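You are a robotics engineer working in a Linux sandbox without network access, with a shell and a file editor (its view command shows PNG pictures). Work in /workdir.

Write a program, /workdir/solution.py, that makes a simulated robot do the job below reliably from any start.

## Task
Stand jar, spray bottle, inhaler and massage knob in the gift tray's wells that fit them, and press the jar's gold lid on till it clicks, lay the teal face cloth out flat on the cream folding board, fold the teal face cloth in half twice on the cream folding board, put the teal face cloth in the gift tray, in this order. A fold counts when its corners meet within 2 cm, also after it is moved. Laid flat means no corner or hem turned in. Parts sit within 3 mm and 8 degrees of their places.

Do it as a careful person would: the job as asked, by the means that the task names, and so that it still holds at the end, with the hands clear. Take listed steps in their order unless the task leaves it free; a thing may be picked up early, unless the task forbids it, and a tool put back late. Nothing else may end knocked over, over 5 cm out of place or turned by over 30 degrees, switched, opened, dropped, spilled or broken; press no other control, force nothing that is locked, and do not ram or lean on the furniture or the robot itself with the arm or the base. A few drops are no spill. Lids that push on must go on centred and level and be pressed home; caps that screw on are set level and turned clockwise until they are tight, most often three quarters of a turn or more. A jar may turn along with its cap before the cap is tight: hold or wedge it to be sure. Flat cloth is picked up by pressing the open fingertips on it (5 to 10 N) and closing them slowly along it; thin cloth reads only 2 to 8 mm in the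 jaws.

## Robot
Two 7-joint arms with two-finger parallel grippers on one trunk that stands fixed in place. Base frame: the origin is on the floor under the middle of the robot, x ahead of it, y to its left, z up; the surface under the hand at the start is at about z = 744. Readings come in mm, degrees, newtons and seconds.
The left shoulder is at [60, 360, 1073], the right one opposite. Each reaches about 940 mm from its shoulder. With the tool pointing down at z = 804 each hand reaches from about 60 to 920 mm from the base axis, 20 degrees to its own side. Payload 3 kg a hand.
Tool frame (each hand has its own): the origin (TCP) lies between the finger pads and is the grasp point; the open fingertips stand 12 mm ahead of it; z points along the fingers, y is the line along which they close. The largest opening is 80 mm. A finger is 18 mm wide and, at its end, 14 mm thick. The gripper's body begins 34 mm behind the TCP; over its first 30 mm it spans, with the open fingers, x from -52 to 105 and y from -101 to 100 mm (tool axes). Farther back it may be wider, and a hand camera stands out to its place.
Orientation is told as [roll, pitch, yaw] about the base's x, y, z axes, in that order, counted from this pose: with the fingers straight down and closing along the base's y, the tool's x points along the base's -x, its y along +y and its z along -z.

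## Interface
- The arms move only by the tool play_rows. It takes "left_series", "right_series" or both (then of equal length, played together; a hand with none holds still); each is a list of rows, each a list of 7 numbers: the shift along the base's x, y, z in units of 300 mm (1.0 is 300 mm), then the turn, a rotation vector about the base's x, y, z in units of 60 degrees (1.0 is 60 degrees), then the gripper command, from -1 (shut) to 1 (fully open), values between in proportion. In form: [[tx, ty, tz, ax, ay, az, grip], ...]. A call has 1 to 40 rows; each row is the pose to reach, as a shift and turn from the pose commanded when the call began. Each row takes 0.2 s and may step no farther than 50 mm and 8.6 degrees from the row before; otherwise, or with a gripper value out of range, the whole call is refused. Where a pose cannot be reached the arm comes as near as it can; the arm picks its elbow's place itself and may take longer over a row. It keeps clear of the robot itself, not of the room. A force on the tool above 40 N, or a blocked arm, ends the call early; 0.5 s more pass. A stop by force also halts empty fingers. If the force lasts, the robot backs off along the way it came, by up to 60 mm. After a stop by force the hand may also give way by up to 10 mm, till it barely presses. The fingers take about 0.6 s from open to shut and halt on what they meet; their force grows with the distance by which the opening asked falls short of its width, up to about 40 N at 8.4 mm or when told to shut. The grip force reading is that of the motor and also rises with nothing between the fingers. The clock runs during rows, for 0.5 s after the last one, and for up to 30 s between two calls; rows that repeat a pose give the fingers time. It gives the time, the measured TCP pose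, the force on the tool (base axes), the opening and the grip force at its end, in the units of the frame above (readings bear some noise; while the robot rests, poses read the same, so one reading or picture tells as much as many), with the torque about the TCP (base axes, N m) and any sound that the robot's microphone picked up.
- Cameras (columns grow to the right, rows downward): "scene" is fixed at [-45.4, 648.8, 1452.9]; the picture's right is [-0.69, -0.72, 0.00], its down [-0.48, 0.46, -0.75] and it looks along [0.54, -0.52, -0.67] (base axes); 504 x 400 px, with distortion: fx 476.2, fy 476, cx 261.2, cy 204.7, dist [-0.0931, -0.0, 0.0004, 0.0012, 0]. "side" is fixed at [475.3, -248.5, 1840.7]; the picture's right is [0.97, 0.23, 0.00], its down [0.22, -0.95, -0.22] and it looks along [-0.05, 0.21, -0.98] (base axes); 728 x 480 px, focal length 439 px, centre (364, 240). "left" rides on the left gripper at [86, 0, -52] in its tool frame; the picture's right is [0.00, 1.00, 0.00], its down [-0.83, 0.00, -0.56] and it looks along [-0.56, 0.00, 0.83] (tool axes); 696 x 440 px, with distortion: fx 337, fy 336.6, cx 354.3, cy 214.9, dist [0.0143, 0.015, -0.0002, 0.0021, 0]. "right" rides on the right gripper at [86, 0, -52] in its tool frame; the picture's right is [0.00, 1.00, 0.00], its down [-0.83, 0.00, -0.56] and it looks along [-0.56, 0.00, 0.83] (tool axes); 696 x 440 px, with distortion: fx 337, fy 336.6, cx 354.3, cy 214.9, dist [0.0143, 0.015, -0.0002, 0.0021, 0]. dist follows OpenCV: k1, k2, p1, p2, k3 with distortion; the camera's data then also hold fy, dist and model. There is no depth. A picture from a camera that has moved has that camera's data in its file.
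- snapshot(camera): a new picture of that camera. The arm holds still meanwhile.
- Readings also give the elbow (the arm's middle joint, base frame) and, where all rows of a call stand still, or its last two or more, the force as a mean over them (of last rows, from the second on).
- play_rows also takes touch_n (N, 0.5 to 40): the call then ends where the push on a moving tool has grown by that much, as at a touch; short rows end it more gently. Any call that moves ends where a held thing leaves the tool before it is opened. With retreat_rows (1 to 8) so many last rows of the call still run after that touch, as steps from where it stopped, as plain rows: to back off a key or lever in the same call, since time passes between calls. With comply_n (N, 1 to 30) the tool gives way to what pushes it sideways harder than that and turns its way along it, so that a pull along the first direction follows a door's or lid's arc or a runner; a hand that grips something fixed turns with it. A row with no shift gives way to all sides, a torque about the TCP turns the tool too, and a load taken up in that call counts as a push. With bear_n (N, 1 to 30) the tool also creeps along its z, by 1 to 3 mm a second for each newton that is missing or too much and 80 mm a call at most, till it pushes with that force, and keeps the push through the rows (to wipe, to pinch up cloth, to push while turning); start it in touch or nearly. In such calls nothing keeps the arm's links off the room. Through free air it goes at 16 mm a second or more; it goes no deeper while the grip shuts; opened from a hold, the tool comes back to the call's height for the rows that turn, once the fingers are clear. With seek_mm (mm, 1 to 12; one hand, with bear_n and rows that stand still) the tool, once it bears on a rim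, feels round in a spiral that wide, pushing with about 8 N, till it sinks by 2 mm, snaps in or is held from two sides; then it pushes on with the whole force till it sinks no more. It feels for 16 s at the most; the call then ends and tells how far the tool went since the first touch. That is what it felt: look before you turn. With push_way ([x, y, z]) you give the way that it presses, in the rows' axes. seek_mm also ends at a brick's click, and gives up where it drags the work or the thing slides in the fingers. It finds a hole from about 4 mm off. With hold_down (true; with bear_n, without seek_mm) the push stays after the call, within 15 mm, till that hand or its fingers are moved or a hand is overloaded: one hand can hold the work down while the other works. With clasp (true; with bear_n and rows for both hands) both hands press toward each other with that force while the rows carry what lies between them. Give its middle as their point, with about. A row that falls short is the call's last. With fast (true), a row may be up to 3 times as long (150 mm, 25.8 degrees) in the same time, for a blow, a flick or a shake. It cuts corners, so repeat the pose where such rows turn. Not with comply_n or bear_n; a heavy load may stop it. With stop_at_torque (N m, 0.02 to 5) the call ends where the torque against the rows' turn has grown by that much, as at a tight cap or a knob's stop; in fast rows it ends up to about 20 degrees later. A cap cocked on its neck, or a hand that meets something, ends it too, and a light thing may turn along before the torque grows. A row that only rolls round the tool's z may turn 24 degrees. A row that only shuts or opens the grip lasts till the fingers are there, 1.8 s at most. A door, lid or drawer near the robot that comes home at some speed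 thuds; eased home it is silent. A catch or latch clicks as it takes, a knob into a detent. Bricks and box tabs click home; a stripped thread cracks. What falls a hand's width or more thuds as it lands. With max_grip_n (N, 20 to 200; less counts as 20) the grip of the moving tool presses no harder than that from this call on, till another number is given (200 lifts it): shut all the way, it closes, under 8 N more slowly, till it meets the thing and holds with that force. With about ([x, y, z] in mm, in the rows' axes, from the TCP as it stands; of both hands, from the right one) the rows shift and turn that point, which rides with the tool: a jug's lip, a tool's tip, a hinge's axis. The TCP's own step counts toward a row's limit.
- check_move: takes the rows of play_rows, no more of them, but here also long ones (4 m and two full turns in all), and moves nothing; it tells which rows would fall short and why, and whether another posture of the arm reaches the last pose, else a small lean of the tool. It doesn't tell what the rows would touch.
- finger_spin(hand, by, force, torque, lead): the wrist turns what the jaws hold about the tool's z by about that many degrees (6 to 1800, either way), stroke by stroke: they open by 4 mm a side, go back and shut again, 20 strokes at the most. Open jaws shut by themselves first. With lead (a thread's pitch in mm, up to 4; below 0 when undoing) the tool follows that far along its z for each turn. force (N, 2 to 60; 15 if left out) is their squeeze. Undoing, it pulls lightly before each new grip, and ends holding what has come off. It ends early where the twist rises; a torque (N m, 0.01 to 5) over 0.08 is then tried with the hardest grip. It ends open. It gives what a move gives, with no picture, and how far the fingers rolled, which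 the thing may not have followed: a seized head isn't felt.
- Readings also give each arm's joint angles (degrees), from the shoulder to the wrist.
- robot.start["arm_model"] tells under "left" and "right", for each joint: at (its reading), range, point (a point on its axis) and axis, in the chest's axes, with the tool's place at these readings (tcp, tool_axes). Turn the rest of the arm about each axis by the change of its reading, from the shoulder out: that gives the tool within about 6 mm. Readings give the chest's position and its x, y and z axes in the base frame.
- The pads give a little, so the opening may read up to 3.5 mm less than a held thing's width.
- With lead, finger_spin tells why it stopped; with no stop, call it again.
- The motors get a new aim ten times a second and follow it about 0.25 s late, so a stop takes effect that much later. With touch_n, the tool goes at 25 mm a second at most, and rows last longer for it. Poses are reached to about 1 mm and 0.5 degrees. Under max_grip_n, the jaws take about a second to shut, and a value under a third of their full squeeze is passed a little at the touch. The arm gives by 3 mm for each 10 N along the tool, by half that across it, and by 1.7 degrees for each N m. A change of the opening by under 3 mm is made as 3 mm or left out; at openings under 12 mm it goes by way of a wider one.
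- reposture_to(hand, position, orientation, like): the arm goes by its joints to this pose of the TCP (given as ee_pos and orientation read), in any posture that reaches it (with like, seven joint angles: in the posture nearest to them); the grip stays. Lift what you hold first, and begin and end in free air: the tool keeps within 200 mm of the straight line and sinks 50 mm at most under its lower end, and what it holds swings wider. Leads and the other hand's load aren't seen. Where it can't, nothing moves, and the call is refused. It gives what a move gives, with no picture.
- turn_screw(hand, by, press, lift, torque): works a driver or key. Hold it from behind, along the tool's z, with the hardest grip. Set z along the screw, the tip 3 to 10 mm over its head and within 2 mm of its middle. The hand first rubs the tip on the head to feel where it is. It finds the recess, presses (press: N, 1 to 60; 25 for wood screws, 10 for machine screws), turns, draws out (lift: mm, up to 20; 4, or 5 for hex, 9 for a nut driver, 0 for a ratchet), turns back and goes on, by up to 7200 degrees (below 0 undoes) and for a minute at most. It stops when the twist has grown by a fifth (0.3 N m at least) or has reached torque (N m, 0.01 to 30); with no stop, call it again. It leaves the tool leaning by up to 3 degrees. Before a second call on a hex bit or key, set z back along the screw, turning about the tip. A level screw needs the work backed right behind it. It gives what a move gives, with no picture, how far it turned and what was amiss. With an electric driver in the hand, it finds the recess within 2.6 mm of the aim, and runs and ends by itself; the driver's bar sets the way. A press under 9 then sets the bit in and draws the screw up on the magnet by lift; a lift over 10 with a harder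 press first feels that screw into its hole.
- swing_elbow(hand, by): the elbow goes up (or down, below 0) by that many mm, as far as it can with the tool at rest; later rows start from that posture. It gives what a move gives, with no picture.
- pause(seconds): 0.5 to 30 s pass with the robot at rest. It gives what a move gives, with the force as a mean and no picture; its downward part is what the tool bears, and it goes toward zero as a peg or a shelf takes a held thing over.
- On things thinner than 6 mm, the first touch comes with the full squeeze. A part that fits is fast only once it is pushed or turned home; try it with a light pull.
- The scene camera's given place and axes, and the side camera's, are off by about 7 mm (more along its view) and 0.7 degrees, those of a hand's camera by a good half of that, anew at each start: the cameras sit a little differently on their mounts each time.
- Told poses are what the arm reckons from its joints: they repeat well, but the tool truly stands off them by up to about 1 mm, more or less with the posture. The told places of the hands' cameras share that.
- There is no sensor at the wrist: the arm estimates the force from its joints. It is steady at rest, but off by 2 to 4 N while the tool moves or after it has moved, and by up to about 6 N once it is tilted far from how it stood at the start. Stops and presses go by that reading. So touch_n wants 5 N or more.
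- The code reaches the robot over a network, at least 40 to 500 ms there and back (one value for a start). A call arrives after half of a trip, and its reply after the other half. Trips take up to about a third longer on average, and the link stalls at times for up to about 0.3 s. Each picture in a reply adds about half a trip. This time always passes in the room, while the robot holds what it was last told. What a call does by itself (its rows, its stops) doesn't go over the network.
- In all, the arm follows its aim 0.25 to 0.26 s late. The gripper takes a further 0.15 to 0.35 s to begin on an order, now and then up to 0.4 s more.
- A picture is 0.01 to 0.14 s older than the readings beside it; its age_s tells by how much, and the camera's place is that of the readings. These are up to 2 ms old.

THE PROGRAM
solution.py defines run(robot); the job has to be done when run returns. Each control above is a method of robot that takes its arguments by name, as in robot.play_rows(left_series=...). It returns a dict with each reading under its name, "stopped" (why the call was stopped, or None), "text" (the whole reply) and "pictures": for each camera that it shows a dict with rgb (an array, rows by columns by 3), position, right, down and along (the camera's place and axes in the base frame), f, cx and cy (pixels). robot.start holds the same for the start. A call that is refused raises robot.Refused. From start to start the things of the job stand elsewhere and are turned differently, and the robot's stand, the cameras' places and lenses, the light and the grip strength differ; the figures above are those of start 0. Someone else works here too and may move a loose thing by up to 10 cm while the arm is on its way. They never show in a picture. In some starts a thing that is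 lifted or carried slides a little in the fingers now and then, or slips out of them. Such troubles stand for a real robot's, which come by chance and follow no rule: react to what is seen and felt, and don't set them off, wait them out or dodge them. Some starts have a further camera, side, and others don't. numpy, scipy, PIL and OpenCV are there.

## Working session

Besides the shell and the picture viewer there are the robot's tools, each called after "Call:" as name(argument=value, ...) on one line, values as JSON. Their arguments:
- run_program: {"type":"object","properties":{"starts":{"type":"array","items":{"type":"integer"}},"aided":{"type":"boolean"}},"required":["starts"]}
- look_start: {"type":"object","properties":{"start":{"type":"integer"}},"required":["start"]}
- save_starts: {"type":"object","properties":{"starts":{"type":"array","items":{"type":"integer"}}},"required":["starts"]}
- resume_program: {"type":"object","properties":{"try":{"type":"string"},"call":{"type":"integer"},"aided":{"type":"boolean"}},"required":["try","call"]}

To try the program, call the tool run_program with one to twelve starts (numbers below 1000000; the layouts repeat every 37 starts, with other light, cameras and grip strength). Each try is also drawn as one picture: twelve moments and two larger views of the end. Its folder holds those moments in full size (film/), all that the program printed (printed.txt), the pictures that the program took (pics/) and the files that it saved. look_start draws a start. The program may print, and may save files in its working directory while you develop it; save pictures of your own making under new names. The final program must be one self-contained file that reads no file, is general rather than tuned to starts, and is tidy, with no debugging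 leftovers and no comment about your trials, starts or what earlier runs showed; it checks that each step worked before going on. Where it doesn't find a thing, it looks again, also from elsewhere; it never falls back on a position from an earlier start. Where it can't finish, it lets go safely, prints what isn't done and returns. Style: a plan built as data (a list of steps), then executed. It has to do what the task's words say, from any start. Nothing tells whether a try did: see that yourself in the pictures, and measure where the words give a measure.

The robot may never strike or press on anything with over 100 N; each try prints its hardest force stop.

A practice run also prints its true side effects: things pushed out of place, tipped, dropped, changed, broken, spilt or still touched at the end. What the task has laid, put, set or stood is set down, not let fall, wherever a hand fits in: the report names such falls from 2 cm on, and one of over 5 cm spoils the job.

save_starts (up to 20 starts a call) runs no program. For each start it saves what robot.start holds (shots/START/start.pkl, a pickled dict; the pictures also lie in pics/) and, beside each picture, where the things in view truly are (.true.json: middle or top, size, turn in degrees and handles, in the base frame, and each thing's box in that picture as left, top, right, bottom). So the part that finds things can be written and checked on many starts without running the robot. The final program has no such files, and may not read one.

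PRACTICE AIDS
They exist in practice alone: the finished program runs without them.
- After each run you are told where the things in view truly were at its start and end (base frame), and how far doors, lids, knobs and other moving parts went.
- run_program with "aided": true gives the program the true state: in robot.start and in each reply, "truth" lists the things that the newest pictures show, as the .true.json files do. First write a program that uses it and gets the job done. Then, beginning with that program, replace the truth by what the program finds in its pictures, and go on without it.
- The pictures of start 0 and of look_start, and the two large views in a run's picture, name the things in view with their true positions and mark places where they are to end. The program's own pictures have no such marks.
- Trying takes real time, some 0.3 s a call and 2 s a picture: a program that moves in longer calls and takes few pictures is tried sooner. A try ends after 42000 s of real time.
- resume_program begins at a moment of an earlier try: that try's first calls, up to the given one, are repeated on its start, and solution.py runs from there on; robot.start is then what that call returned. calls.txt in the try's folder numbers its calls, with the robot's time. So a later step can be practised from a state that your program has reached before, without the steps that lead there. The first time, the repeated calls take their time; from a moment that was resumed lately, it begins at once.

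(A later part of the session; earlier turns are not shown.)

```bash
cd /workdir; cat src/30_things.py
```

```text
# ---------------------------------------------------------------- the round things

def tilt(stance):
    return math.degrees(math.acos(np.clip(stance.R[2, 2], -1, 1)))


def stands(stance):
    return tilt(stance) < 7


class Thing:
    """A round thing: its profile (radius, height), the tint that gives it away, and where it is gripped."""

    def __init__(self, name, profile, tint, spread, tinted, grip_height, grip_width):
        self.name, self.tint, self.spread, self.tinted = name, tint, spread, tinted
        self.grip_height, self.grip_width = grip_height, grip_width
        self.profile = np.array(profile, float)
        self.radius, self.height = self.profile.max(0)
        line = np.vstack([[0, 0], self.profile, [0, self.height]])
        length = np.concatenate([[0], np.linalg.norm(np.diff(line, axis=0), axis=1).cumsum()])
        steps = np.arange(0, length[-1], 0.05)
        line = ndimage.gaussian_filter1d([np.interp(steps, length, c) for c in line.T], 12, mode="nearest")
        dr, dz = np.gradient(line, axis=1)
        slope = np.unwrap(np.arctan2(-dr, dz))
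        progress = steps / 1.5 + np.concatenate([[0], np.abs(np.diff(slope)).cumsum()]) / 0.12
        keep = np.unique(progress.astype(int), return_index=True)[1]
        self.surface = self.revolve(*line[:, keep])
        self.normals = self.revolve(np.cos(slope[keep]), np.sin(slope[keep]))

    @staticmethod
    def revolve(r, z, count=72):
        return np.dstack([r[:, None, None] * ring(count), np.repeat(z[:, None], count, 1)])

    def middle(self, stance):
        return stance.p + self.height / 2 * stance.R[:, 2]

    def bottom(self, stance):
        return self.hull(stance)[:, 2].min()

    def resting(self, R, xy, floor):
        """Its stance with these axes on that floor, with its middle over xy."""
        stance = Pose(at_height(xy, floor) - self.height / 2 * R[:, 2], R)
        return shifted(stance, (floor - self.bottom(stance)) * UP)

    def blocks(self, stance):
        """Columns that cover it."""
        radii = np.maximum.accumulate(self.profile[::-1, 0])[::-1]
        if stands(stance):
            return [Block(*stance.p[:2], 0, 0, 0, r, stance.p[2] + z) for r, z in zip(radii[:-1], self.profile[1:, 1])]
        heights = np.linspace(0.1, 0.9, 5) * self.height
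        return [Block(x, y, 0, 0, 0, r, z + r) for (x, y, z), r in
                zip(stance.p + heights[:, None] * stance.R[:, 2], np.interp(heights, *self.profile.T[::-1]) + 2)]

    def hull(self, stance):
        return self.revolve(*self.profile.T, 12).reshape(-1, 3) @ stance.R.T + stance.p

    def shadow(self, view, stance, mask):
        """Fill the pixels that the thing covers."""
        rings = self.revolve(*self.profile.T, 24) @ stance.R.T + stance.p
        pixels = np.round(view.project(rings) * 16).astype(np.int32)
        for a, b in zip(pixels, pixels[1:]):
            cv2.fillConvexPoly(mask, cv2.convexHull(np.vstack([a, b])), 1, shift=4)
        return mask

    def outline(self, view, stance, lowest=0.0):
        """The surface points on the thing's outline in this view, above a height, with their normals."""
        points, normals = self.surface @ stance.R.T + stance.p, self.normals @ stance.R.T
        facing = ((points - view.place) * normals).sum(-1) < 0
        rim = facing != np.roll(facing, 1, 1)
        rim[1:] |= facing[1:] != facing[:-1]
        rim &= points[..., 2] > lowest
        points, normals = points[rim], normals[rim]
        pixel = view.pixel_size(stance.p)
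        own = self.shadow(view, stance, np.zeros_like(view.hidden))
        free = view.sample((points + normals * 2.5 * pixel)[None], own)[0][0] == 0
        return points[free], normals[free]

    def marks(self, view, stance):
        """Points of its tinted part that face the camera."""
        low, high = self.tinted
        points, normals = self.surface[:, ::4] @ stance.R.T + stance.p, self.normals[:, ::4] @ stance.R.T
        rays = view.place - points
        facing = (rays * normals).sum(-1) > 0.3 * np.linalg.norm(rays, axis=-1)
        heights = self.surface[:, ::4, 2]
        return points[facing & (heights >= low) & (heights <= high)]


JAR = Thing("jar", [(20.8, 0), (22, 1.5), (22, 28), (20.5, 30), (18.7, 30.5), (18.7, 38)],
            (0.02, -0.42), (0.06, 0.07), (37.9, 38), 43.0, 37.4)
BOTTLE = Thing("spray bottle", [(13, 0), (15, 2.5), (15, 33), (13.5, 38), (10, 42), (10, 55.5), (7.5, 56.5),
                                (7.5, 76), (6, 78)], (-0.75, -0.78), (0.2, 0.2), (44, 78), 52.0, 20.0)
INHALER = Thing("inhaler", [(7.6, 0), (8.4, 1), (8.4, 52), (7.4, 59), (4.3, 65.5)],
                (0.99, 0.0), (0.3, 0.2), (1, 15), 51.0, 16.8)
KNOB = Thing("massage knob", [(11.3, 0), (12, 1.5), (12, 19), (9.9, 25), (9.4, 33.5), (15.3, 39.3), (18.3, 42.3),
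                              (18.6, 46), (17.2, 50), (14.4, 54), (8.8, 57), (3, 58)],
             (0.18, -0.24), (0.06, 0.07), (2, 58), 49.0, 37.0)
LID = Thing("gold lid", [(21.7, 0), (22, 0.5), (22, 14), (20, 16)], (0.16, -0.76), (0.1, 0.16), (6, 16), 19.0, 44.0)
THINGS = (JAR, BOTTLE, INHALER, KNOB, LID)


def colour_edges(view, points, normals, reach):
    """How far along each normal the colour changes most sharply, and how sharp that is."""
    offsets = np.linspace(-reach, reach, 41)
    values, seen = view.sample(points[:, None] + normals[:, None] * offsets[:, None])
    step = offsets[1] - offsets[0]
    pixel = view.pixel_size(points.mean(0))
    change = ndimage.gaussian_filter1d(values * np.float32([2, 2, 1]), max(1.0, 0.5 * pixel / step), axis=1,
                                       order=1, mode="nearest")
    sharp = np.linalg.norm(change, axis=-1) * pixel / step * seen.all(1)[:, None]
    sharp = np.minimum(sharp, 0.15) + 0.1 * sharp
    best = (sharp * np.exp(-0.3 * (offsets / reach) ** 2)).argmax(1)
    return offsets[best], np.where((best > 1) & (best < len(offsets) - 2), sharp.max(1), 0)


SLIDING = np.eye(6)[:2]
SWIVELLING = np.vstack([SLIDING, [0, 0, 0, 0, 0, 0.03]])
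TUMBLING = np.diag([1, 1, 1, 0.03, 0.03, 0.03])


def fit_outline(views, thing, stance, ways=SLIDING, reaches=(6.0, 3.0, 2.0), lowest=0.0):
    """Move a stance along `ways` (rows of shift and turn vector) till the outline lies on the pictures' edges."""
    for reach in reaches:
        outlines = [(view, *thing.outline(view, stance, lowest)) for view in views]
        found = [(points, normals, *colour_edges(view, points, normals, reach))
                 for view, points, normals in outlines if len(points) > 20]
        if not found:
            break
        points, normals, offsets, sharp = map(np.concatenate, zip(*found))
        middle = thing.middle(stance)
        effect = np.hstack([normals, np.cross(points - middle, normals)]) @ ways.T
        amount = np.zeros(len(ways))
        for tolerance in (reach, reach / 2, reach / 4, reach / 5):
            weight = np.minimum(sharp / 0.06, 1) / (1 + ((offsets - effect @ amount) / tolerance) ** 2) ** 2
            amount = np.linalg.solve((effect.T * weight) @ effect + 0.5 * np.eye(len(ways)), (effect.T * weight) @ offsets)
        move = amount @ ways
        swing = Rotation.from_rotvec(move[3:]).as_matrix()
        stance = Pose(middle + move[:3] + swing @ (stance.p - middle), swing @ stance.R)
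    return stance


def grain_along(view, points, normals):
    """The grain that a picture has where it shows this outline."""
    u, v = (view.project(points + 0.5 * normals) - view.project(points)).T
    return np.column_stack([u * u - v * v, 2 * u * v]) / (u * u + v * v + 1e-9)[:, None]


def edge_match(view, thing, stance, lowest=0.0):
    """How much of the thing's outline lies along edges of the picture."""
    points, normals = thing.outline(view, stance, lowest)
    if len(points) < 20:
        return 0.0
    nearby = points[:, None] + normals[:, None] * view.pixel_size(stance.p) * [[-1], [0], [1]]
    grain, seen = view.sample(nearby, view.grain)
    hits = (grain * grain_along(view, points, normals)[:, None]).sum(-1).max(1) > 0.4
    return float(hits[seen.all(1)].sum() / max(seen.all(1).sum(), 0.3 * len(points)))


class Pattern:
    """The edges that a picture shows on and round a thing, kept in the thing's own frame."""

    def __init__(self, view, thing, stance):
        slopes = view.slopes
        own = cv2.dilate(thing.shadow(view, stance, np.zeros_like(view.hidden)), disc(3))
        cells = np.argwhere((own > 0) & (view.hidden == 0) & (np.linalg.norm(slopes, axis=-1) > 0.5))
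        cells = cells[::max(len(cells) // 1500, 1)]
        surface, normals = thing.surface @ stance.R.T + stance.p, thing.normals @ stance.R.T
        surface = surface[((view.place - surface) * normals).sum(-1) > 0]
        nearest = surface[cKDTree(view.project(surface)).query(cells[:, ::-1], k=4)[1]]
        depths = ((nearest - view.place) @ view.axes[:, 2]).min(1)
        self.points = (view.place + view.rays(cells[:, ::-1]) * depths[:, None] - stance.p) @ stance.R
        self.slopes = slopes[tuple(cells.T)]

    def drop(self, view, stance):
        """How far the thing lies below this stance, along its own axis."""
        drops = np.arange(-3, 22, 0.5)
        slopes, seen = view.sample(self.points @ stance.R.T + stance.p - drops[:, None, None] * stance.R[:, 2], view.slopes)
        return drops[((slopes * self.slopes).sum(-1) ** 2 * seen).sum(1).argmax()]


def tint_match(view, thing, stance):
    """How much of the thing's tinted part shows its tint."""
    points = thing.marks(view, stance)
    if not len(points):
        return 0.0
    values, seen = view.sample(points[None])
    return float((likeness(values, thing.tint, thing.spread)[seen] > 0.3).sum() / max(seen.sum(), 0.4 * len(points)))


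def tinted_pixels(view, thing):
    mask = (likeness(view.colour, thing.tint, thing.spread) > 0.3) & (view.hidden == 0)
    return cv2.morphologyEx(mask.astype(np.uint8), cv2.MORPH_OPEN, np.ones((2, 2), np.uint8))


def confirm(view, thing, stance, ways=SLIDING):
    """How well the picture shows the thing near this stance, and the fitted stance; or 0 and None."""
    stance = fit_outline([view], thing, stance, ways)
    edges, tinted = edge_match(view, thing, stance), tint_match(view, thing, stance)
    return (edges * tinted, stance) if edges > 0.72 and tinted > 0.35 else (0, None)


def find_standing(view, thing, floor_at):
    """Where the thing stands upright in this view, or None. `floor_at` gives the height of a place, or None."""
    _, _, stats, middles = cv2.connectedComponentsWithStats(tinted_pixels(view, thing))
    found = [(0, None)]
    for area, middle in sorted(zip(stats[1:, cv2.CC_STAT_AREA], middles[1:]), key=first)[-25:]:
        xy = view.on_plane(middle, TABLE_Z + np.mean(thing.tinted))[0]
        floor = floor_at(xy)
        marks = [] if floor is None or area < 15 else thing.marks(view, upright([*xy, floor]))
        if len(marks) < 5:
            continue
        hull = cv2.convexHull(view.project(marks).astype(np.float32))
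        if 0.25 < area / max(cv2.contourArea(hull), 1.0) < 3.0:
            height = marks[:, 2].mean()
            xy = xy + view.on_plane(middle, height)[0] - view.on_plane(hull.mean(0), height)[0]
            found.append(confirm(view, thing, upright([*xy, floor])))
    return max(found, key=first)[1]


ATTITUDES = [turn(UP, yaw) @ turn((0, 1, 0), angle)
             for angle, step in ((0, 360), (45, 30), (90, 15), (135, 60), (180, 360)) for yaw in range(0, 360, step)]


def guess_stances(view, thing, floor_at, tile=60.0, margin=200):
    """The likeliest stances of a thing that may have fallen any way, by sliding its outlines over the picture."""
    tinted = tinted_pixels(view, thing)
    if not tinted.any():
        return []
    places = view.on_plane(np.argwhere(tinted)[:, ::-1], TABLE_Z + 20)
    tiles, counts = np.unique(np.round(places / tile) * tile, axis=0, return_counts=True)
    maps = np.dstack([cv2.GaussianBlur(view.grain * (view.hidden == 0)[..., None], (0, 0), 1.5), cv2.dilate(tinted, disc(2))])
    maps = np.pad(maps, ((margin, margin), (margin, margin), (0, 0)))
    found = []
    for xy, R in itertools.product(tiles[counts > 12], ATTITUDES):
        floor = next(filter(None, map(floor_at, xy + tile / 2 * np.vstack([(0, 0), ring(4)]))), None)
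        if floor is None:
            continue
        stance = thing.resting(R, xy - (np.mean(thing.tinted) - thing.height / 2) * R[:2, 2], floor)
        (points, normals), marks = thing.outline(view, stance), thing.marks(view, stance)
        if len(points) < 20 or len(marks) < 5:
            continue
        points, normals, marks = (a[::max(len(a) // count, 1)] for a, count in ((points, 60), (normals, 60), (marks, 15)))
        reach = min(round(0.6 * tile / view.pixel_size(stance.p)), 60)
        steps = np.arange(-reach, reach + 1, 2)
        shifts = np.stack(np.meshgrid(steps, steps), -1).reshape(-1, 1, 2)

        def under(spots):
            u, v = (np.round(view.project(spots)).astype(int) + shifts + margin).T
            return maps[v.clip(0, maps.shape[0] - 1), u.clip(0, maps.shape[1] - 1)]

        scores = np.einsum("psk,pk->s", under(points)[..., :2], grain_along(view, points, normals)) / len(points)
        scores *= np.minimum(under(marks)[..., 2].mean(0) / 0.6, 1)
        middle = thing.middle(stance)
        place = view.on_plane(view.project(middle) + shifts[scores.argmax()], middle[2])[0]
        found.append((scores.max(), shifted(stance, at_height(place - middle[:2], 0))))
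    fitted = [fit_outline([view], thing, stance, TUMBLING[[0, 1, 3, 4, 5]], (5.0, 4.0, 3.0, 2.0))
              for score, stance in sorted(found, key=first)[-12:] if score > 0.15]
    rated = [(edge_match(view, thing, s), s) for s in fitted if tint_match(view, thing, s) > 0.3]
    return [stance for edges, stance in sorted(rated, key=first)[::-1] if edges > 0.6]


def triangulate(views, thing, stance):
    """How well two pictures show the thing near a stance that was guessed in the first, and the fitted stance."""
    ray = thing.middle(stance) - views[0].place
    stance = max((shifted(stance, ray / ray[2] * rise) for rise in range(-18, 55, 3)),
                 key=lambda s: edge_match(views[1], thing, s) * min(tint_match(views[1], thing, s) + 0.2, 0.6))
    stance = fit_outline(views, thing, stance, TUMBLING, (6.0, 5.0, 4.0, 3.0, 2.0, 2.0))
    edges = [edge_match(view, thing, stance) for view in views]
    tinted = np.mean([tint_match(view, thing, stance) for view in views])
    return (sum(edges) + tinted if min(edges) > 0.6 and sum(edges) > 1.4 and tinted > 0.3 else 0), stance
```

```bash
cd /workdir; cat src/40_arms.py src/50_room.py
```

```text
# ---------------------------------------------------------------- the arms

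FELL_SHORT = "the arm fell short"


def box_points(x, y, z, step=12.0):
    """Points on the surface of a box."""
    grid = np.stack(np.meshgrid(*[np.linspace(a, b, math.ceil((b - a) / step) + 1) for a, b in (x, y, z)], indexing="ij"), -1)
    inner = np.zeros(grid.shape[:3], bool)
    inner[1:-1, 1:-1, 1:-1] = True
    return grid[~inner]


HAND_BODY = np.vstack([box_points((-20, 20), (-101, 101), (-74, -34), 14), box_points((-52, -28), (-16, 16), (-90, -43)),
                       box_points((68, 108), (-16, 16), (-76, -36), 14), box_points((20, 68), (-6, 6), (-80, -62)),
                       box_points((-22, 22), (-101, 101), (-100, -99), 25),
                       *(at_height(52 * ring(12), z) for z in (-110, -150, -200))])


@functools.lru_cache(maxsize=32)
def hand_points(opening):
    """Points on the hand, in its tool frame."""
    finger = np.array([[x, opening / 2 + share * thickness, z] for x in (-9.5, 0, 9.5) for share in (0, 0.5, 1)
                       for z, thickness in ((FINGERTIP, 14), (4, 14), (-6, 16), (-16, 20), (-26, 25))])
    return np.vstack([finger, finger * (1, -1, 1), HAND_BODY])


def bearing(hand, xy):
    return heading(np.asarray(xy)[:2] - SHOULDER[hand][:2])


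def stretch(hand, pose):
    """How far the wrist lies from the shoulder."""
    arm = pose.p - WRIST_BACK * pose.R[:, 2] - SHOULDER[hand]
    along = arm @ pose.R[:, 2]
    return math.hypot(along, np.linalg.norm(arm - along * pose.R[:, 2]) - WRIST_OFFSET)


def wrist_bend(hand, pose):
    """How far the tool points below the line of the forearm, with the elbow up, and how far aside."""
    ahead = direction(bearing(hand, pose.p))
    lean = math.atan2(pose.R[:2, 2] @ ahead, -pose.R[2, 2])
    out = dist(pose.p[:2], SHOULDER[hand][:2]) - WRIST_BACK * math.sin(lean) - WRIST_OFFSET * math.cos(lean)
    up = pose.p[2] - SHOULDER[hand][2] - WRIST_BACK * pose.R[2, 2] - WRIST_OFFSET * math.sin(lean)
    length = math.hypot(out, up)
    corner = math.acos(np.clip((FOREARM ** 2 + length ** 2 - UPPER_ARM ** 2) / (2 * FOREARM * length), -1, 1))
    return math.degrees(math.atan2(up, out) - corner - lean) + 78, math.degrees(math.asin(pose.R[:2, 2] @ across(ahead)))


def reach_left(hand, pose):
    """How well the arm reaches this pose: above 0 it does."""
    length, (bend, aside) = stretch(hand, pose), wrist_bend(hand, pose)
    twist = (angles_of(pose.R)[0] - bearing(hand, pose.p)) * SIDE[hand]
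    return min(710 - length, length - 200, 115 - twist, twist + 190, 2 * (bend + max(28, abs(aside) - 12)), 2 * (170 - bend))


def hands_apart(poses, opening):
    """The gap between the two hands at these poses."""
    left, right = (poses[hand].p + hand_points(opening) @ poses[hand].R.T for hand in HANDS)
    return cKDTree(left).query(right)[0].min()


class Arms:
    """Moves and pictures of the robot, in absolute poses. Openings are in mm."""

    def __init__(self, robot):
        self.robot, self.reading = robot, robot.start
        self.opening = {hand: 80.0 for hand in HANDS}
        self.cameras = {}
        self.sounds = []

    def pose(self, hand):
        roll, pitch, yaw = self.reading[hand + "_orientation"]
        return Pose(np.array(self.reading[hand + "_ee_pos"], float), tool(yaw, pitch, roll))

    def width(self, hand):
        return self.reading[hand + "_width"]

    def dropped(self, hand):
        return self.width(hand) < 2 or "left the tool" in (self.reading.get("stopped") or "")

    def twisted(self, hand):
        """Whether the shoulder or the wrist has turned over, so that its joints soon come to their ends."""
        joints = self.reading[hand + "_joint angles"]
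        return abs(joints[0] + SIDE[hand] * bearing(hand, self.pose(hand).p)) > 100 or (joints[5] < 0 and abs(joints[4]) > 100)

    def reposture(self, hand, point, yaw):
        """Go to the point by the joints, ending with the elbow up and the fingers down."""
        out = bearing(hand, point)
        with contextlib.suppress(self.robot.Refused):
            self.reading = self.robot.reposture_to(hand=hand, position=point.tolist(), orientation=[0, 0, yaw],
                                                   like=[-SIDE[hand] * out, 10, 0, 115, 0, 55, SIDE[hand] * (yaw - out)])

    def look(self, hand):
        view = View(self.robot.snapshot(camera=hand)["pictures"][hand], self.pose(hand), self.width(hand))
        return self.cameras[hand].adopt(view) if hand in self.cameras else view

    def rows(self, hand, track):
        start = self.pose(hand)
        return [[*((pose.p - start.p) / 300).tolist(),
                 *(Rotation.from_matrix(pose.R @ start.R.T).as_rotvec(degrees=True) / 60).tolist(),
                 float(np.clip(opening / 40 - 1, -1, 1))] for pose, opening in track]

    def play(self, tracks, **options):
        """Play, for each hand, a list of (pose, opening). Returns why it was stopped, or None."""
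        count = max(map(len, tracks.values()))
        tracks = {hand: track + track[-1:] * (count - len(track)) for hand, track in tracks.items()}
        done = 0
        while done < count:
            end = min(done + 40, count)
            for hand, track in tracks.items():
                end = next((i for i in range(done + 1, end) if turn_between(self.pose(hand), track[i][0]) > 160), end)
            self.reading = self.robot.play_rows(
                **{hand + "_series": self.rows(hand, track[done:end]) for hand, track in tracks.items()}, **options)
            self.opening.update({hand: track[end - 1][1] for hand, track in tracks.items()})
            self.sounds.append(self.reading.get("heard"))
            if self.reading["stopped"]:
                return self.reading["stopped"]
            for hand, track in tracks.items():
                here, aim, ahead = self.pose(hand), track[end - 1][0], track[min(end, count - 1)][0]
                short = any(key.startswith(hand + " hand out of reach") for key in self.reading)
                if short and (dist(here.p, aim.p) > 3 or turn_between(here, aim) > 2):
                    return FELL_SHORT
                if end < count and (dist(here.p, ahead.p) > 49 or turn_between(here, ahead) > 8.5):
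                    return FELL_SHORT
            done = end
        return None

    def move(self, paths, opening=None, step=42.0, ease=True, **options):
        """Move each hand through its list of poses, all hands in step. Returns why it was stopped, or None."""
        paths = {hand: [self.pose(hand), *path] for hand, path in paths.items()}
        count = max(map(len, paths.values()))
        paths = {hand: path + path[-1:] * (count - len(path)) for hand, path in paths.items()}
        lengths = np.max([[max(dist(a.p, b.p) / step, turn_between(a, b) / 7.0, 1e-4) for a, b in zip(path, path[1:])]
                          for path in paths.values()], 0)
        marks = np.concatenate([[0], lengths.cumsum()])
        halts = [0] + [i for i in range(1, count - 1) if ease and any(
            unit(path[i].p - path[i - 1].p) @ unit(path[i + 1].p - path[i].p) < 0.5 for path in paths.values())] + [count - 1]
        times = []
        for a, b in zip(marks[halts], marks[halts[1:]]):
            paces = np.array([0.5, *[1.0] * max(math.ceil(b - a - 0.9), 0), 0.4]) if ease and b - a > 0.5 \
                else np.ones(math.ceil(b - a))
            times += list(a + (b - a) * paces.cumsum() / paces.sum())
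        places = np.interp(times, marks, np.arange(count))
        legs = np.minimum(places.astype(int), count - 2)
        return self.play({hand: [(between(path[i], path[i + 1], place - i), self.opening[hand] if opening is None else opening)
                                 for i, place in zip(legs, places)] for hand, path in paths.items()}, **options)

    def go(self, hand, *path, **options):
        return self.move({hand: path}, **options)

    def grip(self, hand, opening):
        self.play({hand: [(self.pose(hand), opening)]})

    def press(self, hand, force, rows, **options):
        """Bear straight down with this force."""
        return self.play({hand: [(self.pose(hand), self.opening[hand])] * rows}, bear_n=force, push_way=[0, 0, -1], **options)


# ---------------------------------------------------------------- what is where, and how to keep clear of it

Block = namedtuple("Block", "x y half_x half_y yaw rounding top soft", defaults=(False,))
Grasp = namedtuple("Grasp", "cost hand lean yaw")

LEANS = (0, 10, 18, 25, 32, 40)
FALLEN_LEANS = (-58, -50, -35, -18, 0, 12, 22, 30, 38)
YAWS = range(-170, 171, 10)
GRIP_SLACK = 16.0       # the jaws open this much wider than what they are to take
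CLOTH_BITE = 40.0       # their usual opening for a pinch of cloth


def gaps(points, blocks):
    """For each point and block: the distance beside it, and the height above it."""
    x, y, half_x, half_y, yaw, rounding, top, _ = np.array(blocks, np.float32).T
    points = points.astype(np.float32)
    dx, dy = points[:, :1] - x, points[:, 1:2] - y
    c, s = np.cos(np.radians(yaw)), np.sin(np.radians(yaw))
    u, v = np.abs(dx * c + dy * s) - half_x, np.abs(dy * c - dx * s) - half_y
    return np.hypot(np.maximum(u, 0), np.maximum(v, 0)) + np.minimum(np.maximum(u, v), 0) - rounding, points[:, 2:] - top


def tip_depth(lean):
    """How far the fingertips of a leaning hand reach below its TCP."""
    return FINGERTIP * math.cos(math.radians(lean)) + 9 * abs(math.sin(math.radians(lean)))


def lean_for(held):
    """The lean of the hand at which a held thing is upright."""
    return math.degrees(math.atan2(-held.R[0, 2], -held.R[2, 2]))


def holding_pose(held, yaw, base):
    """The hand that holds a thing upright with its foot at `base`."""
    R = tool(yaw, -lean_for(held))
    return Pose(base - R @ held.p, R)


def on_its_side(thing, held):
    """What counts as a held thing's foot and upright axes when it is to be laid down."""
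    R = tool(0, -wrap(lean_for(held) - 90, 180))
    stance = absolute(Pose(np.zeros(3), R), held)
    return relative(Pose(np.zeros(3), R), upright(at_height(thing.middle(stance), thing.bottom(stance))))


class Room:
    """The places of the board, the tray, the things and the cloth, as last seen."""

    def __init__(self, board):
        self.board = board
        self.low, self.high = board + TABLE_LOW, board + TABLE_HIGH
        self.wall = board[0] + WALL_X
        self.tray = None
        self.stances = {}
        self.cloth = []
        self.failures = []

    def floor_at(self, xy):
        """The height of the surface there, or None off the table."""
        xy = np.asarray(xy)[:2]
        if (xy < self.low - 12).any() or (xy > self.high + 12).any():
            return None
        if self.tray and self.tray.covers(xy):
            return INSERT_Z if self.tray.local(xy)[1] > INSERT_FROM else TRAY_FLOOR_Z
        return BOARD_Z if (np.abs(xy - self.board) < BOARD_HALF).all() else TABLE_Z

    def stands_level(self, thing, stance):
        return stands(stance) and len({self.floor_at(stance.p[:2] + offset) for offset in thing.profile[1, 0] * ring(8)}) == 1

    def blocks(self, without=()):
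        found = [Block(*(self.low + self.high) / 2, *(self.high - self.low) / 2, 0, 0, TABLE_Z),
                 Block(*self.board, BOARD_HALF, BOARD_HALF, 0, 0, BOARD_Z)]
        for low, high, top in KEEP_OUT:
            found.append(Block(*(self.board + np.add(low, high) / 2), *np.subtract(high, low) / 2, 0, 0, top))
        if self.tray:
            (x, y), wall = TRAY_HALF, TRAY_WALL / 2
            parts = [((0, 0), (x, y), TRAY_FLOOR_Z), ((0, (y + INSERT_FROM) / 2), (x, (y - INSERT_FROM) / 2), INSERT_Z)]
            for side in (-1, 1):
                parts += [((side * (x - wall), 0), (wall, y), RIM_Z), ((0, side * (y - wall)), (x, wall), RIM_Z)]
            found += [Block(*self.tray.point(middle), *half, self.tray.yaw, 0, top) for middle, half, top in parts]
        for thing, stance in self.stances.items():
            if thing not in without:
                found += thing.blocks(stance)
        return found + self.cloth

    def crowding(self, hand, pose, opening, blocks):
        """What speaks against this pose of the hand; infinite where it is out of reach or touches something."""
        reach = reach_left(hand, pose)
        if reach < 0:
            return math.inf
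        points = pose.p + hand_points(opening) @ pose.R.T
        wall = self.wall - points[:, 0].max()
        beside, above = gaps(points[points[:, 2] < pose.p[2] + 130], blocks)
        clear = np.maximum(beside, above).min(0)
        soft = np.array([block.soft for block in blocks])
        if wall < 5 or (clear[~soft] < 2.5).any():
            return math.inf
        return float((np.maximum(12 - clear[~soft], 0) ** 2).sum() + 4 * max(5 - clear[soft].min(initial=5), 0)
                     + max(15 - wall, 0) ** 2 + 0.2 * max(20 - reach, 0) ** 2)

    def near(self, point, without=()):
        return [block for block in self.blocks(without) if gaps(point[None], [block])[0] < 220]

    def grasp_pose(self, thing, stance, lean, yaw):
        """The hand around a thing, near its upper end."""
        if tilt(stance) < 20:
            height = thing.grip_height - FINGERTIP + tip_depth(lean)
            return Pose(stance.p + height * stance.R[:, 2], tool(yaw, -lean))
        height = min(thing.grip_height, thing.height + 2)
        point = stance.p + (height if tilt(stance) < 120 else thing.height - height) * stance.R[:, 2]
        if tilt(stance) < 160:
            yaw += wrap(heading(stance.R[:, 2]) - yaw, 180)
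        lowest = max(self.floor_at(point + 22 * at_height(direction(yaw + side), 0)) or TABLE_Z for side in (-90, 90))
        return Pose(at_height(point, max(point[2], lowest + 3 + tip_depth(lean))), tool(yaw, -lean))

    def grasps(self, hand, thing, stance, without=()):
        """The best way to hold the thing for each slant that it may have between the fingers."""
        blocks, best = self.near(stance.p, (thing, *without)), {}
        yaws = [wrap(heading(stance.R[:, 2]) + side) for side in (0, 180)] if 20 <= tilt(stance) < 160 else YAWS
        for lean, yaw in itertools.product(LEANS if tilt(stance) < 20 else FALLEN_LEANS, yaws):
            pose = self.grasp_pose(thing, stance, lean, yaw)
            slant = round(lean_for(relative(pose, stance)))
            if abs(slant) > 105 and tilt(stance) < 120:
                continue
            cost = self.crowding(hand, pose, thing.grip_width + GRIP_SLACK, blocks)
            cost += 0.5 * abs(lean) + 0.05 * abs(yaw - bearing(hand, stance.p))
            cost += sum(80 for place, other in self.failures if other.hand == hand and dist(place, stance.p) < 10
                        and abs(other.lean - lean) < 5 and abs(other.yaw - yaw) < 25)
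            if cost < (best[slant].cost if slant in best else math.inf):
                best[slant] = Grasp(cost, hand, lean, yaw)
        return list(best.values())

    def putting(self, hand, thing, held, base, without=()):
        """The best way to stand a held thing at `base`; its cost is infinite if there is none."""
        blocks = self.near(base, without)
        if not -80 < lean_for(held) < 50:
            return Grasp(math.inf, hand, 0, 0)
        return min(Grasp(self.crowding(hand, holding_pose(held, yaw, base), thing.grip_width + GRIP_SLACK, blocks)
                         + 0.05 * abs(yaw - bearing(hand, base)), hand, lean_for(held), yaw) for yaw in YAWS)

    def transfers(self, thing, stance, goal, without=(), laying=False):
        """The ways for one hand to stand, or lay, the thing at `goal`: (cost, taking, putting), the best first."""
        found = []
        for hand in HANDS:
            for take in self.grasps(hand, thing, stance):
                held = relative(self.grasp_pose(thing, stance, take.lean, take.yaw), stance)
                put = self.putting(hand, thing, on_its_side(thing, held) if laying else held, goal, (thing, *without))
                if put.cost < math.inf:
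                    found.append((take.cost + put.cost + 0.5 * abs(put.lean), take, put))
        return sorted(found)

    def reaching(self, hand, point, yaw):
        """The hand at this point, leaning, swung round and raised no more than it has to be: (cost, pose)."""
        axis = at_height(across(direction(bearing(hand, point))), 0)
        blocks = [block for block in self.blocks() if not block.soft]
        for rise, swing in itertools.product((0, 14), (0, 20, -20)):
            poses = [(lean, Pose(point + rise * UP, turn(axis, -lean) @ tool(yaw + swing))) for lean in (0, 8, 16, 22, 27, 35, -12, -25)]
            cost, pose = min(((self.crowding(hand, pose, CLOTH_BITE, blocks) + abs(lean), pose) for lean, pose in poses), key=first)
            if cost < math.inf:
                break
        return cost + abs(swing) + 2 * rise, pose

    def pinching(self, hand, pinch, bite):
        """The ways to set the open fingertips on the cloth, one on each side of its edge: (cost, yaw, pose)."""
        middle = pinch.edge + bite.depth * pinch.inward
        floor = self.floor_at(middle) or TABLE_Z
        blocks, found = self.near(at_height(middle, floor)), []
        for side, lean in itertools.product((90, -90), (0, 12, -12, 22, -22, 32, -32)):
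            yaw = wrap(heading(pinch.inward) + side)
            R = turn(at_height(across(pinch.inward), 0), -bite.roll) @ tool(yaw, -lean)
            pose = Pose(at_height(middle, floor + tip_depth(lean) + 2 + (bite.opening / 2 + 7) * math.sin(math.radians(bite.roll))), R)
            found.append((self.crowding(hand, shifted(pose, 10 * UP), bite.opening, blocks) + 2 * abs(lean), yaw, pose))
        return sorted((option for option in found if option[0] < math.inf), key=first)

    def free_spots(self, thing):
        """Places on the board with room for a hand, those that both hands reach best first."""
        spots = [at_height(self.board + offset, BOARD_Z) for offset in itertools.product((-130, -40, 50), (-120, 0, 120))]
        spots = [s for s in spots if all(dist(s[:2], stance.p[:2]) > 80 for t, stance in self.stances.items() if t is not thing)]
        return sorted(spots, key=lambda s: max(dist(s, SHOULDER[hand]) for hand in HANDS))

    def path(self, hand, start, goal, opening, load=None, without=(), margin=14.0):
        """Poses from `start` to `goal`: up, across as low as things allow, and down. `load` is points in the tool frame."""
        count = max(math.ceil(dist(start.p[:2], goal.p[:2]) / 15), math.ceil(turn_between(start, goal) / 5), 1)
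        shape = hand_points(opening) if load is None else np.vstack([hand_points(opening), load])
        blocks, poses = self.blocks(without), []
        for k in range(count + 1):
            pose = between(start, goal, k / count)
            if 0 < k < count:
                pose = shifted(pose, -max(stretch(hand, pose) - 703, 0) * at_height(direction(bearing(hand, pose.p)), 0))
                pose = shifted(pose, (-max((pose.p + shape @ pose.R.T)[:, 0].max() - self.wall + 10, 0), 0, 0))
            beside, above = gaps(pose.p + shape @ pose.R.T, blocks)
            poses.append(shifted(pose, max(margin - above[beside < margin + 4].min(initial=margin), 0) * UP))
        heights = ndimage.maximum_filter1d([pose.p[2] for pose in poses], 5)
        steps = np.arange(count + 1)
        heights = (heights - 12.0 * np.abs(steps[:, None] - steps)).max(1)
        poses = [Pose(at_height(pose.p, z), pose.R) for pose, z in zip(poses, heights)]
        path = [start]
        for pose in poses + [goal]:
            if dist(pose.p, path[-1].p) > 0.5 or turn_between(pose, path[-1]) > 0.2:
                path.append(pose)
        return path[1:] or [goal]

    def viewpoint(self, hand, target, height, yaw=0.0, aslant=0.0):
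        """A pose from which the hand's camera, that high above it, sees the target well, from straight above or aslant."""
        options = []
        for pitch, aside, swing in itertools.product((22, 12, 2, -8, -18), (0, 8, 16), (0, 0.5, 1)):
            toward, slant = yaw + swing * (bearing(hand, target) - yaw), CAMERA_TILT - pitch - 7 + aside
            R = tool(toward, pitch)
            camera = at_height(target[:2] - height * math.tan(math.radians(slant)) * direction(toward), target[2] + height)
            pose = Pose(camera - R @ CAMERA_SPOT, R)
            if reach_left(hand, pose) > 5 and (pose.p + hand_points(80) @ R.T)[:, 0].max() < self.wall - 20:
                options.append((abs(slant - aslant) + 2 * aside + 0.2 * abs(toward - yaw), pose))
        return min(options, key=first, default=(0, None))[1]
```

```bash
cd /workdir; cat src/60_job.py; cat src/90_run.py
```

```text
# ---------------------------------------------------------------- looking round and getting about

PARK = {"left": Pose(np.array([330.0, 560.0, 1100.0]), tool()), "right": Pose(np.array([330.0, -480.0, 1100.0]), tool())}
SURVEYS = (((480, 400), (480, -100)), ((420, 250), (420, -200)), ((560, 520), (560, 60)))
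SURVEY_Z = 1130.0
LID_SEAT = 30.0         # the shut lid's rim above the jar's foot


class Worker:
    """The robot at its workplace."""

    def __init__(self, robot):
        self.arms = Arms(robot)
        self.room = None
        self.placed = set()
        self.load = None
        self.setbacks = 0

    def park(self, hand):
        if dist(self.arms.pose(hand).p, PARK[hand].p) > 30:
            self.follow(hand, PARK[hand], 80.0)

    def follow(self, hand, goal, opening, load=None, without=(), step=42.0):
        """Go to the goal by a free path. Returns why the move was stopped, or None."""
        arms = self.arms
        for attempt in range(3):
            start = arms.pose(hand)
            path = self.room.path(hand, start, goal, max(opening, arms.width(hand)), load, without)
            if opening > arms.opening[hand] and path[0].p[2] > start.p[2] + 5:      # the jaws open once they are clear
                arms.go(hand, path.pop(0), step=step)
            stop = arms.go(hand, *path or [goal], opening=opening, step=step)
            if attempt == 0 and (stop == FELL_SHORT or arms.twisted(hand)):
                self.untwist(hand, goal)
            elif stop != FELL_SHORT:
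                break
        return stop

    def untwist(self, hand, goal):
        """Bring the arm back to its usual posture, high over the goal and away from the wall."""
        def aloft(point):
            point = np.array([min(point[0], self.room.wall - 200), point[1], max(point[2], 1000)])
            reach = point[:2] - SHOULDER[hand][:2]
            return at_height(SHOULDER[hand][:2] + min(np.linalg.norm(reach), 680) * unit(reach), point[2])

        here = self.arms.pose(hand)
        self.arms.go(hand, Pose(at_height(here.p, max(here.p[2], 900)), here.R), Pose(aloft(here.p), here.R))
        if self.arms.pose(hand).p[2] > 890:
            self.arms.reposture(hand, aloft(goal.p), float(angles_of(goal.R)[0]))

    def travel(self, hand, goal, opening=80.0, **options):
        self.park(OTHER[hand])
        return self.follow(hand, goal, opening, **options)

    def view_of(self, target, height, hands=HANDS, yaw=0.0, aslant=0.0):
        """A picture of the target by the first of these hands that gets there."""
        for hand in hands:
            pose = self.room.viewpoint(hand, target, height, yaw, aslant)
            if pose is not None:
                self.travel(hand, pose)
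                return self.arms.look(hand)
        raise Trouble("no hand gets a view of the place")

    def nearest_hands(self, xy):
        return sorted(HANDS, key=lambda hand: dist(xy[:2], SHOULDER[hand][:2]))

    def survey(self):
        """Find the board, calibrate the hands' cameras on it, and find the tray and the things."""
        arms, views, middle = self.arms, {hand: [] for hand in HANDS}, None
        for places in SURVEYS:
            arms.move({hand: [Pose(at_height(xy, SURVEY_Z), tool(0, 12))] for hand, xy in zip(HANDS, places)}, opening=80.0)
            for hand in HANDS:
                views[hand].append(arms.look(hand))
            middle = find_board(views["left"] + views["right"])
            if middle is not None:
                break
        else:
            raise Trouble("the folding board was not found")
        self.room = Room(middle)
        for hand, side in (("right", 1), ("left", -1)):
            for count, (height, yaw) in enumerate(((330, 0), (270, 55), (300, 25), (250, -30), (360, 10))):
                views[hand].append(self.view_of(at_height(middle, BOARD_Z), height, [hand], side * yaw))
                if count and (camera := Camera(views[hand], middle)).fits:
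                    break
            else:
                raise Trouble(f"the {hand} hand's camera could not be calibrated")
            arms.cameras[hand] = camera
        self.room = Room(np.mean([camera.board for camera in arms.cameras.values()], 0))
        views = [arms.cameras[hand].adopt(view) for hand in ("right", "left") for view in views[hand]]
        if not any(map(self.note_tray, views)):
            self.search(self.note_tray, (0, -330), "gift tray")
        for view in views:
            self.note_things(view)
        view = self.view_of(at_height(self.room.board + (-70, 340), TABLE_Z), 400)
        self.note_things(view)
        self.note_cloth(view)
        for thing in THINGS:
            if thing not in self.room.stances:
                self.search_thing(thing)
        return True

    def search(self, note, near, name):
        """Look over the table, beginning at that place, till `note` reports success with a picture."""
        spots = sorted(itertools.product((-90, 90), (-330, -110, 110, 350)), key=lambda spot: dist(spot, near))
        for yaw, spot in itertools.product((0, 40), [near, *spots]):
            target = at_height(self.room.board + spot, TABLE_Z)
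            found = note(self.view_of(target, 300, self.nearest_hands(target), yaw))
            if found:
                return found
        raise Trouble(f"the {name} was not found")

    def search_thing(self, thing):
        """Find a thing that is not where it was, however it has come to lie."""
        last = self.room.stances.pop(thing, None)
        near = (0, 330) if last is None else np.clip(last.p[:2] - self.room.board, (-140, -400), (140, 430))
        self.search(lambda view: self.examine(view, thing), near, thing.name)

    def examine(self, view, thing):
        """Follow up what looks like the thing in a picture with a second one. Returns whether it is the thing."""
        room, tried = self.room, []
        with self.hiding(view, thing):
            guesses = guess_stances(view, thing, room.floor_at)
            for middle in map(thing.middle, guesses):
                if len(tried) == 2 or any(dist(middle, other) < 30 for other in tried):
                    continue
                tried.append(middle)
                for yaw, aslant in sorted(((0, 0), (0, 28), (55, 28), (-55, 28)), key=lambda way: abs(
                        dist(unit(view.place - middle), unit([*-math.tan(math.radians(way[1])) * direction(way[0]), 1])) - 0.55))[:2]:
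                    second = self.view_of(middle, 230, self.nearest_hands(middle), yaw, aslant)
                    with self.hiding(second, thing):
                        score, stance = max((triangulate([view, second], thing, guess) for guess in guesses), key=first)
                    log('examine', score, thing.middle(stance), tilt(stance), heading(stance.R[:, 2])) #DBG
                    if score:
                        floor = room.floor_at(stance.p) or TABLE_Z
                        level = stands(stance) and abs(stance.p[2] - floor) < 6
                        room.stances[thing] = upright(at_height(thing.middle(stance), floor)) if level else stance
                        return True
        return False

    def hiding(self, view, thing):
        """Meanwhile the picture does not count where other things cover it from nearer by."""
        place = self.room.stances.get(thing)
        limit = math.inf if place is None else dist(place.p[:2], view.place[:2]) - 5
        return view.without({other: stance for other, stance in self.room.stances.items()
                             if dist(stance.p[:2], view.place[:2]) < limit and other is not thing and (thing, other) != (LID, JAR)})

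    def note_things(self, view):
        for thing in THINGS:
            if thing not in self.placed and not (self.load and self.load.thing is thing):
                self.note_thing(view, thing)

    def note_thing(self, view, thing):
        """Update a loose thing's place from a picture. Returns whether that shows it."""
        room, stance = self.room, None
        last = room.stances.get(thing)
        if last is not None:
            with self.hiding(view, thing):
                stance = confirm(view, thing, last, SLIDING if stands(last) else SWIVELLING)[1]
        if stance is None and (last is None or stands(last)):
            stance = find_standing(view, thing, lambda xy: None if room.tray.covers(xy, 15) else room.floor_at(xy))
        if stance is not None:
            room.stances[thing] = stance
        return stance is not None

    def note_cloth(self, view):
        """The cloth in a picture, or None; the hands will keep clear of it."""
        cloth = sight_cloth(view, self.room.low - 90, self.room.high + 30)
        if cloth:
            self.room.cloth = cloth.blocks()
        return cloth

    def note_tray(self, view, well=None):
        """Update the tray's place from a picture, most exactly at the given empty well. Returns whether that worked."""
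        room = self.room
        tray = room.tray and self.fit_tray(view, room.tray, well)
        if tray is None:
            rough = sight_tray(view, room.low, room.high)
            tray = rough and self.fit_tray(view, rough, well)
        if tray is not None:
            room.tray = tray
            room.stances.update({thing: upright(self.place_of(thing)) for thing in self.placed})
        return tray is not None

    def fit_tray(self, view, tray, well):
        """The tray near this place, by its empty wells or else by the things in it; or None."""
        taken = {thing: upright(tray.well(thing.name)) for thing in self.placed if thing.name in WELLS}
        empty = sorted(set(WELLS) - {thing.name for thing in taken}, key=lambda name: (name != well, -WELLS[name][2]))
        if empty:
            with view.without(taken):
                found = fit_wells(view, tray, empty)
            if found or well:
                return found
        if LID in self.placed:
            taken[LID] = shifted(taken.pop(JAR), LID_SEAT * UP)
        pairs = []
        for thing, stance in taken.items():
            fitted = fit_outline([view], thing, stance, reaches=(9.0, 5.0, 3.0, 2.0), lowest=INSERT_Z + 2)
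            if edge_match(view, thing, fitted, INSERT_Z + 2) > 0.7:
                pairs.append((tray.local(stance.p), fitted.p[:2]))
        if len(pairs) < min(max(len(taken), 2), 3):
            return None
        wells, places = np.swapaxes(pairs, 0, 1)
        fit = least_squares(lambda v: (Tray(v[:2], v[2]).point(wells) - places).ravel(), [*tray.middle, tray.yaw])
        log('tray by things', fit.x, fit.fun) #DBG
        return Tray(fit.x[:2], fit.x[2]) if np.abs(fit.fun).max() < 3 else None

    def place_of(self, thing):
        """Where the thing's foot is to end."""
        return self.room.tray.well(JAR.name) + LID_SEAT * UP if thing is LID else self.room.tray.well(thing.name)


# ---------------------------------------------------------------- the plan

# An action returns whether it worked. If it did not, the work goes on from `back` steps earlier.
Step = namedtuple("Step", "words action arguments back", defaults=((), 0))

PLAN = [Step("find the board, the tray and the things", Folder.survey),
        *(Step(f"stand the {thing.name} in its well", Folder.pack, (thing,)) for thing in (JAR, BOTTLE, INHALER, KNOB)),
        Step("set the gold lid on the jar", Folder.pack, (LID,)),
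        Step("press the lid till it clicks", Folder.press_lid, back=1),
        Step("check the things in the tray", Folder.check_things, back=5),
        Step("lay the face cloth out flat on the board", Folder.lay_flat),
        Step("fold the face cloth in half", Folder.fold_once, back=1),
        Step("fold it in half again", Folder.fold_again, back=2),
        Step("put it in the gift tray", Folder.stow, back=3),
        Step("check the things in the tray once more", Folder.check_things, back=10)]
MOST_SETBACKS = 10
PATIENCE = 2400.0       # seconds after which a step that fails is not tried again


def run(robot):
    worker, number = Folder(robot), 0
    while number < len(PLAN):
        step = PLAN[number]
        try:
            worked = step.action(worker, *step.arguments)
        except (Trouble, robot.Refused) as trouble:
            print(f"Could not {step.words}: {trouble}")
            worked = False
            worker.empty_hands()
        number += 1 if worked else -step.back
        worker.setbacks += not worked
        if not worked and (worker.setbacks > MOST_SETBACKS or worker.arms.reading["clock"] > PATIENCE):
            print("Not done:", "; ".join(step.words for step in PLAN[number:]))
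            break
    if worker.room:
        for hand in HANDS:
            worker.park(hand)
```

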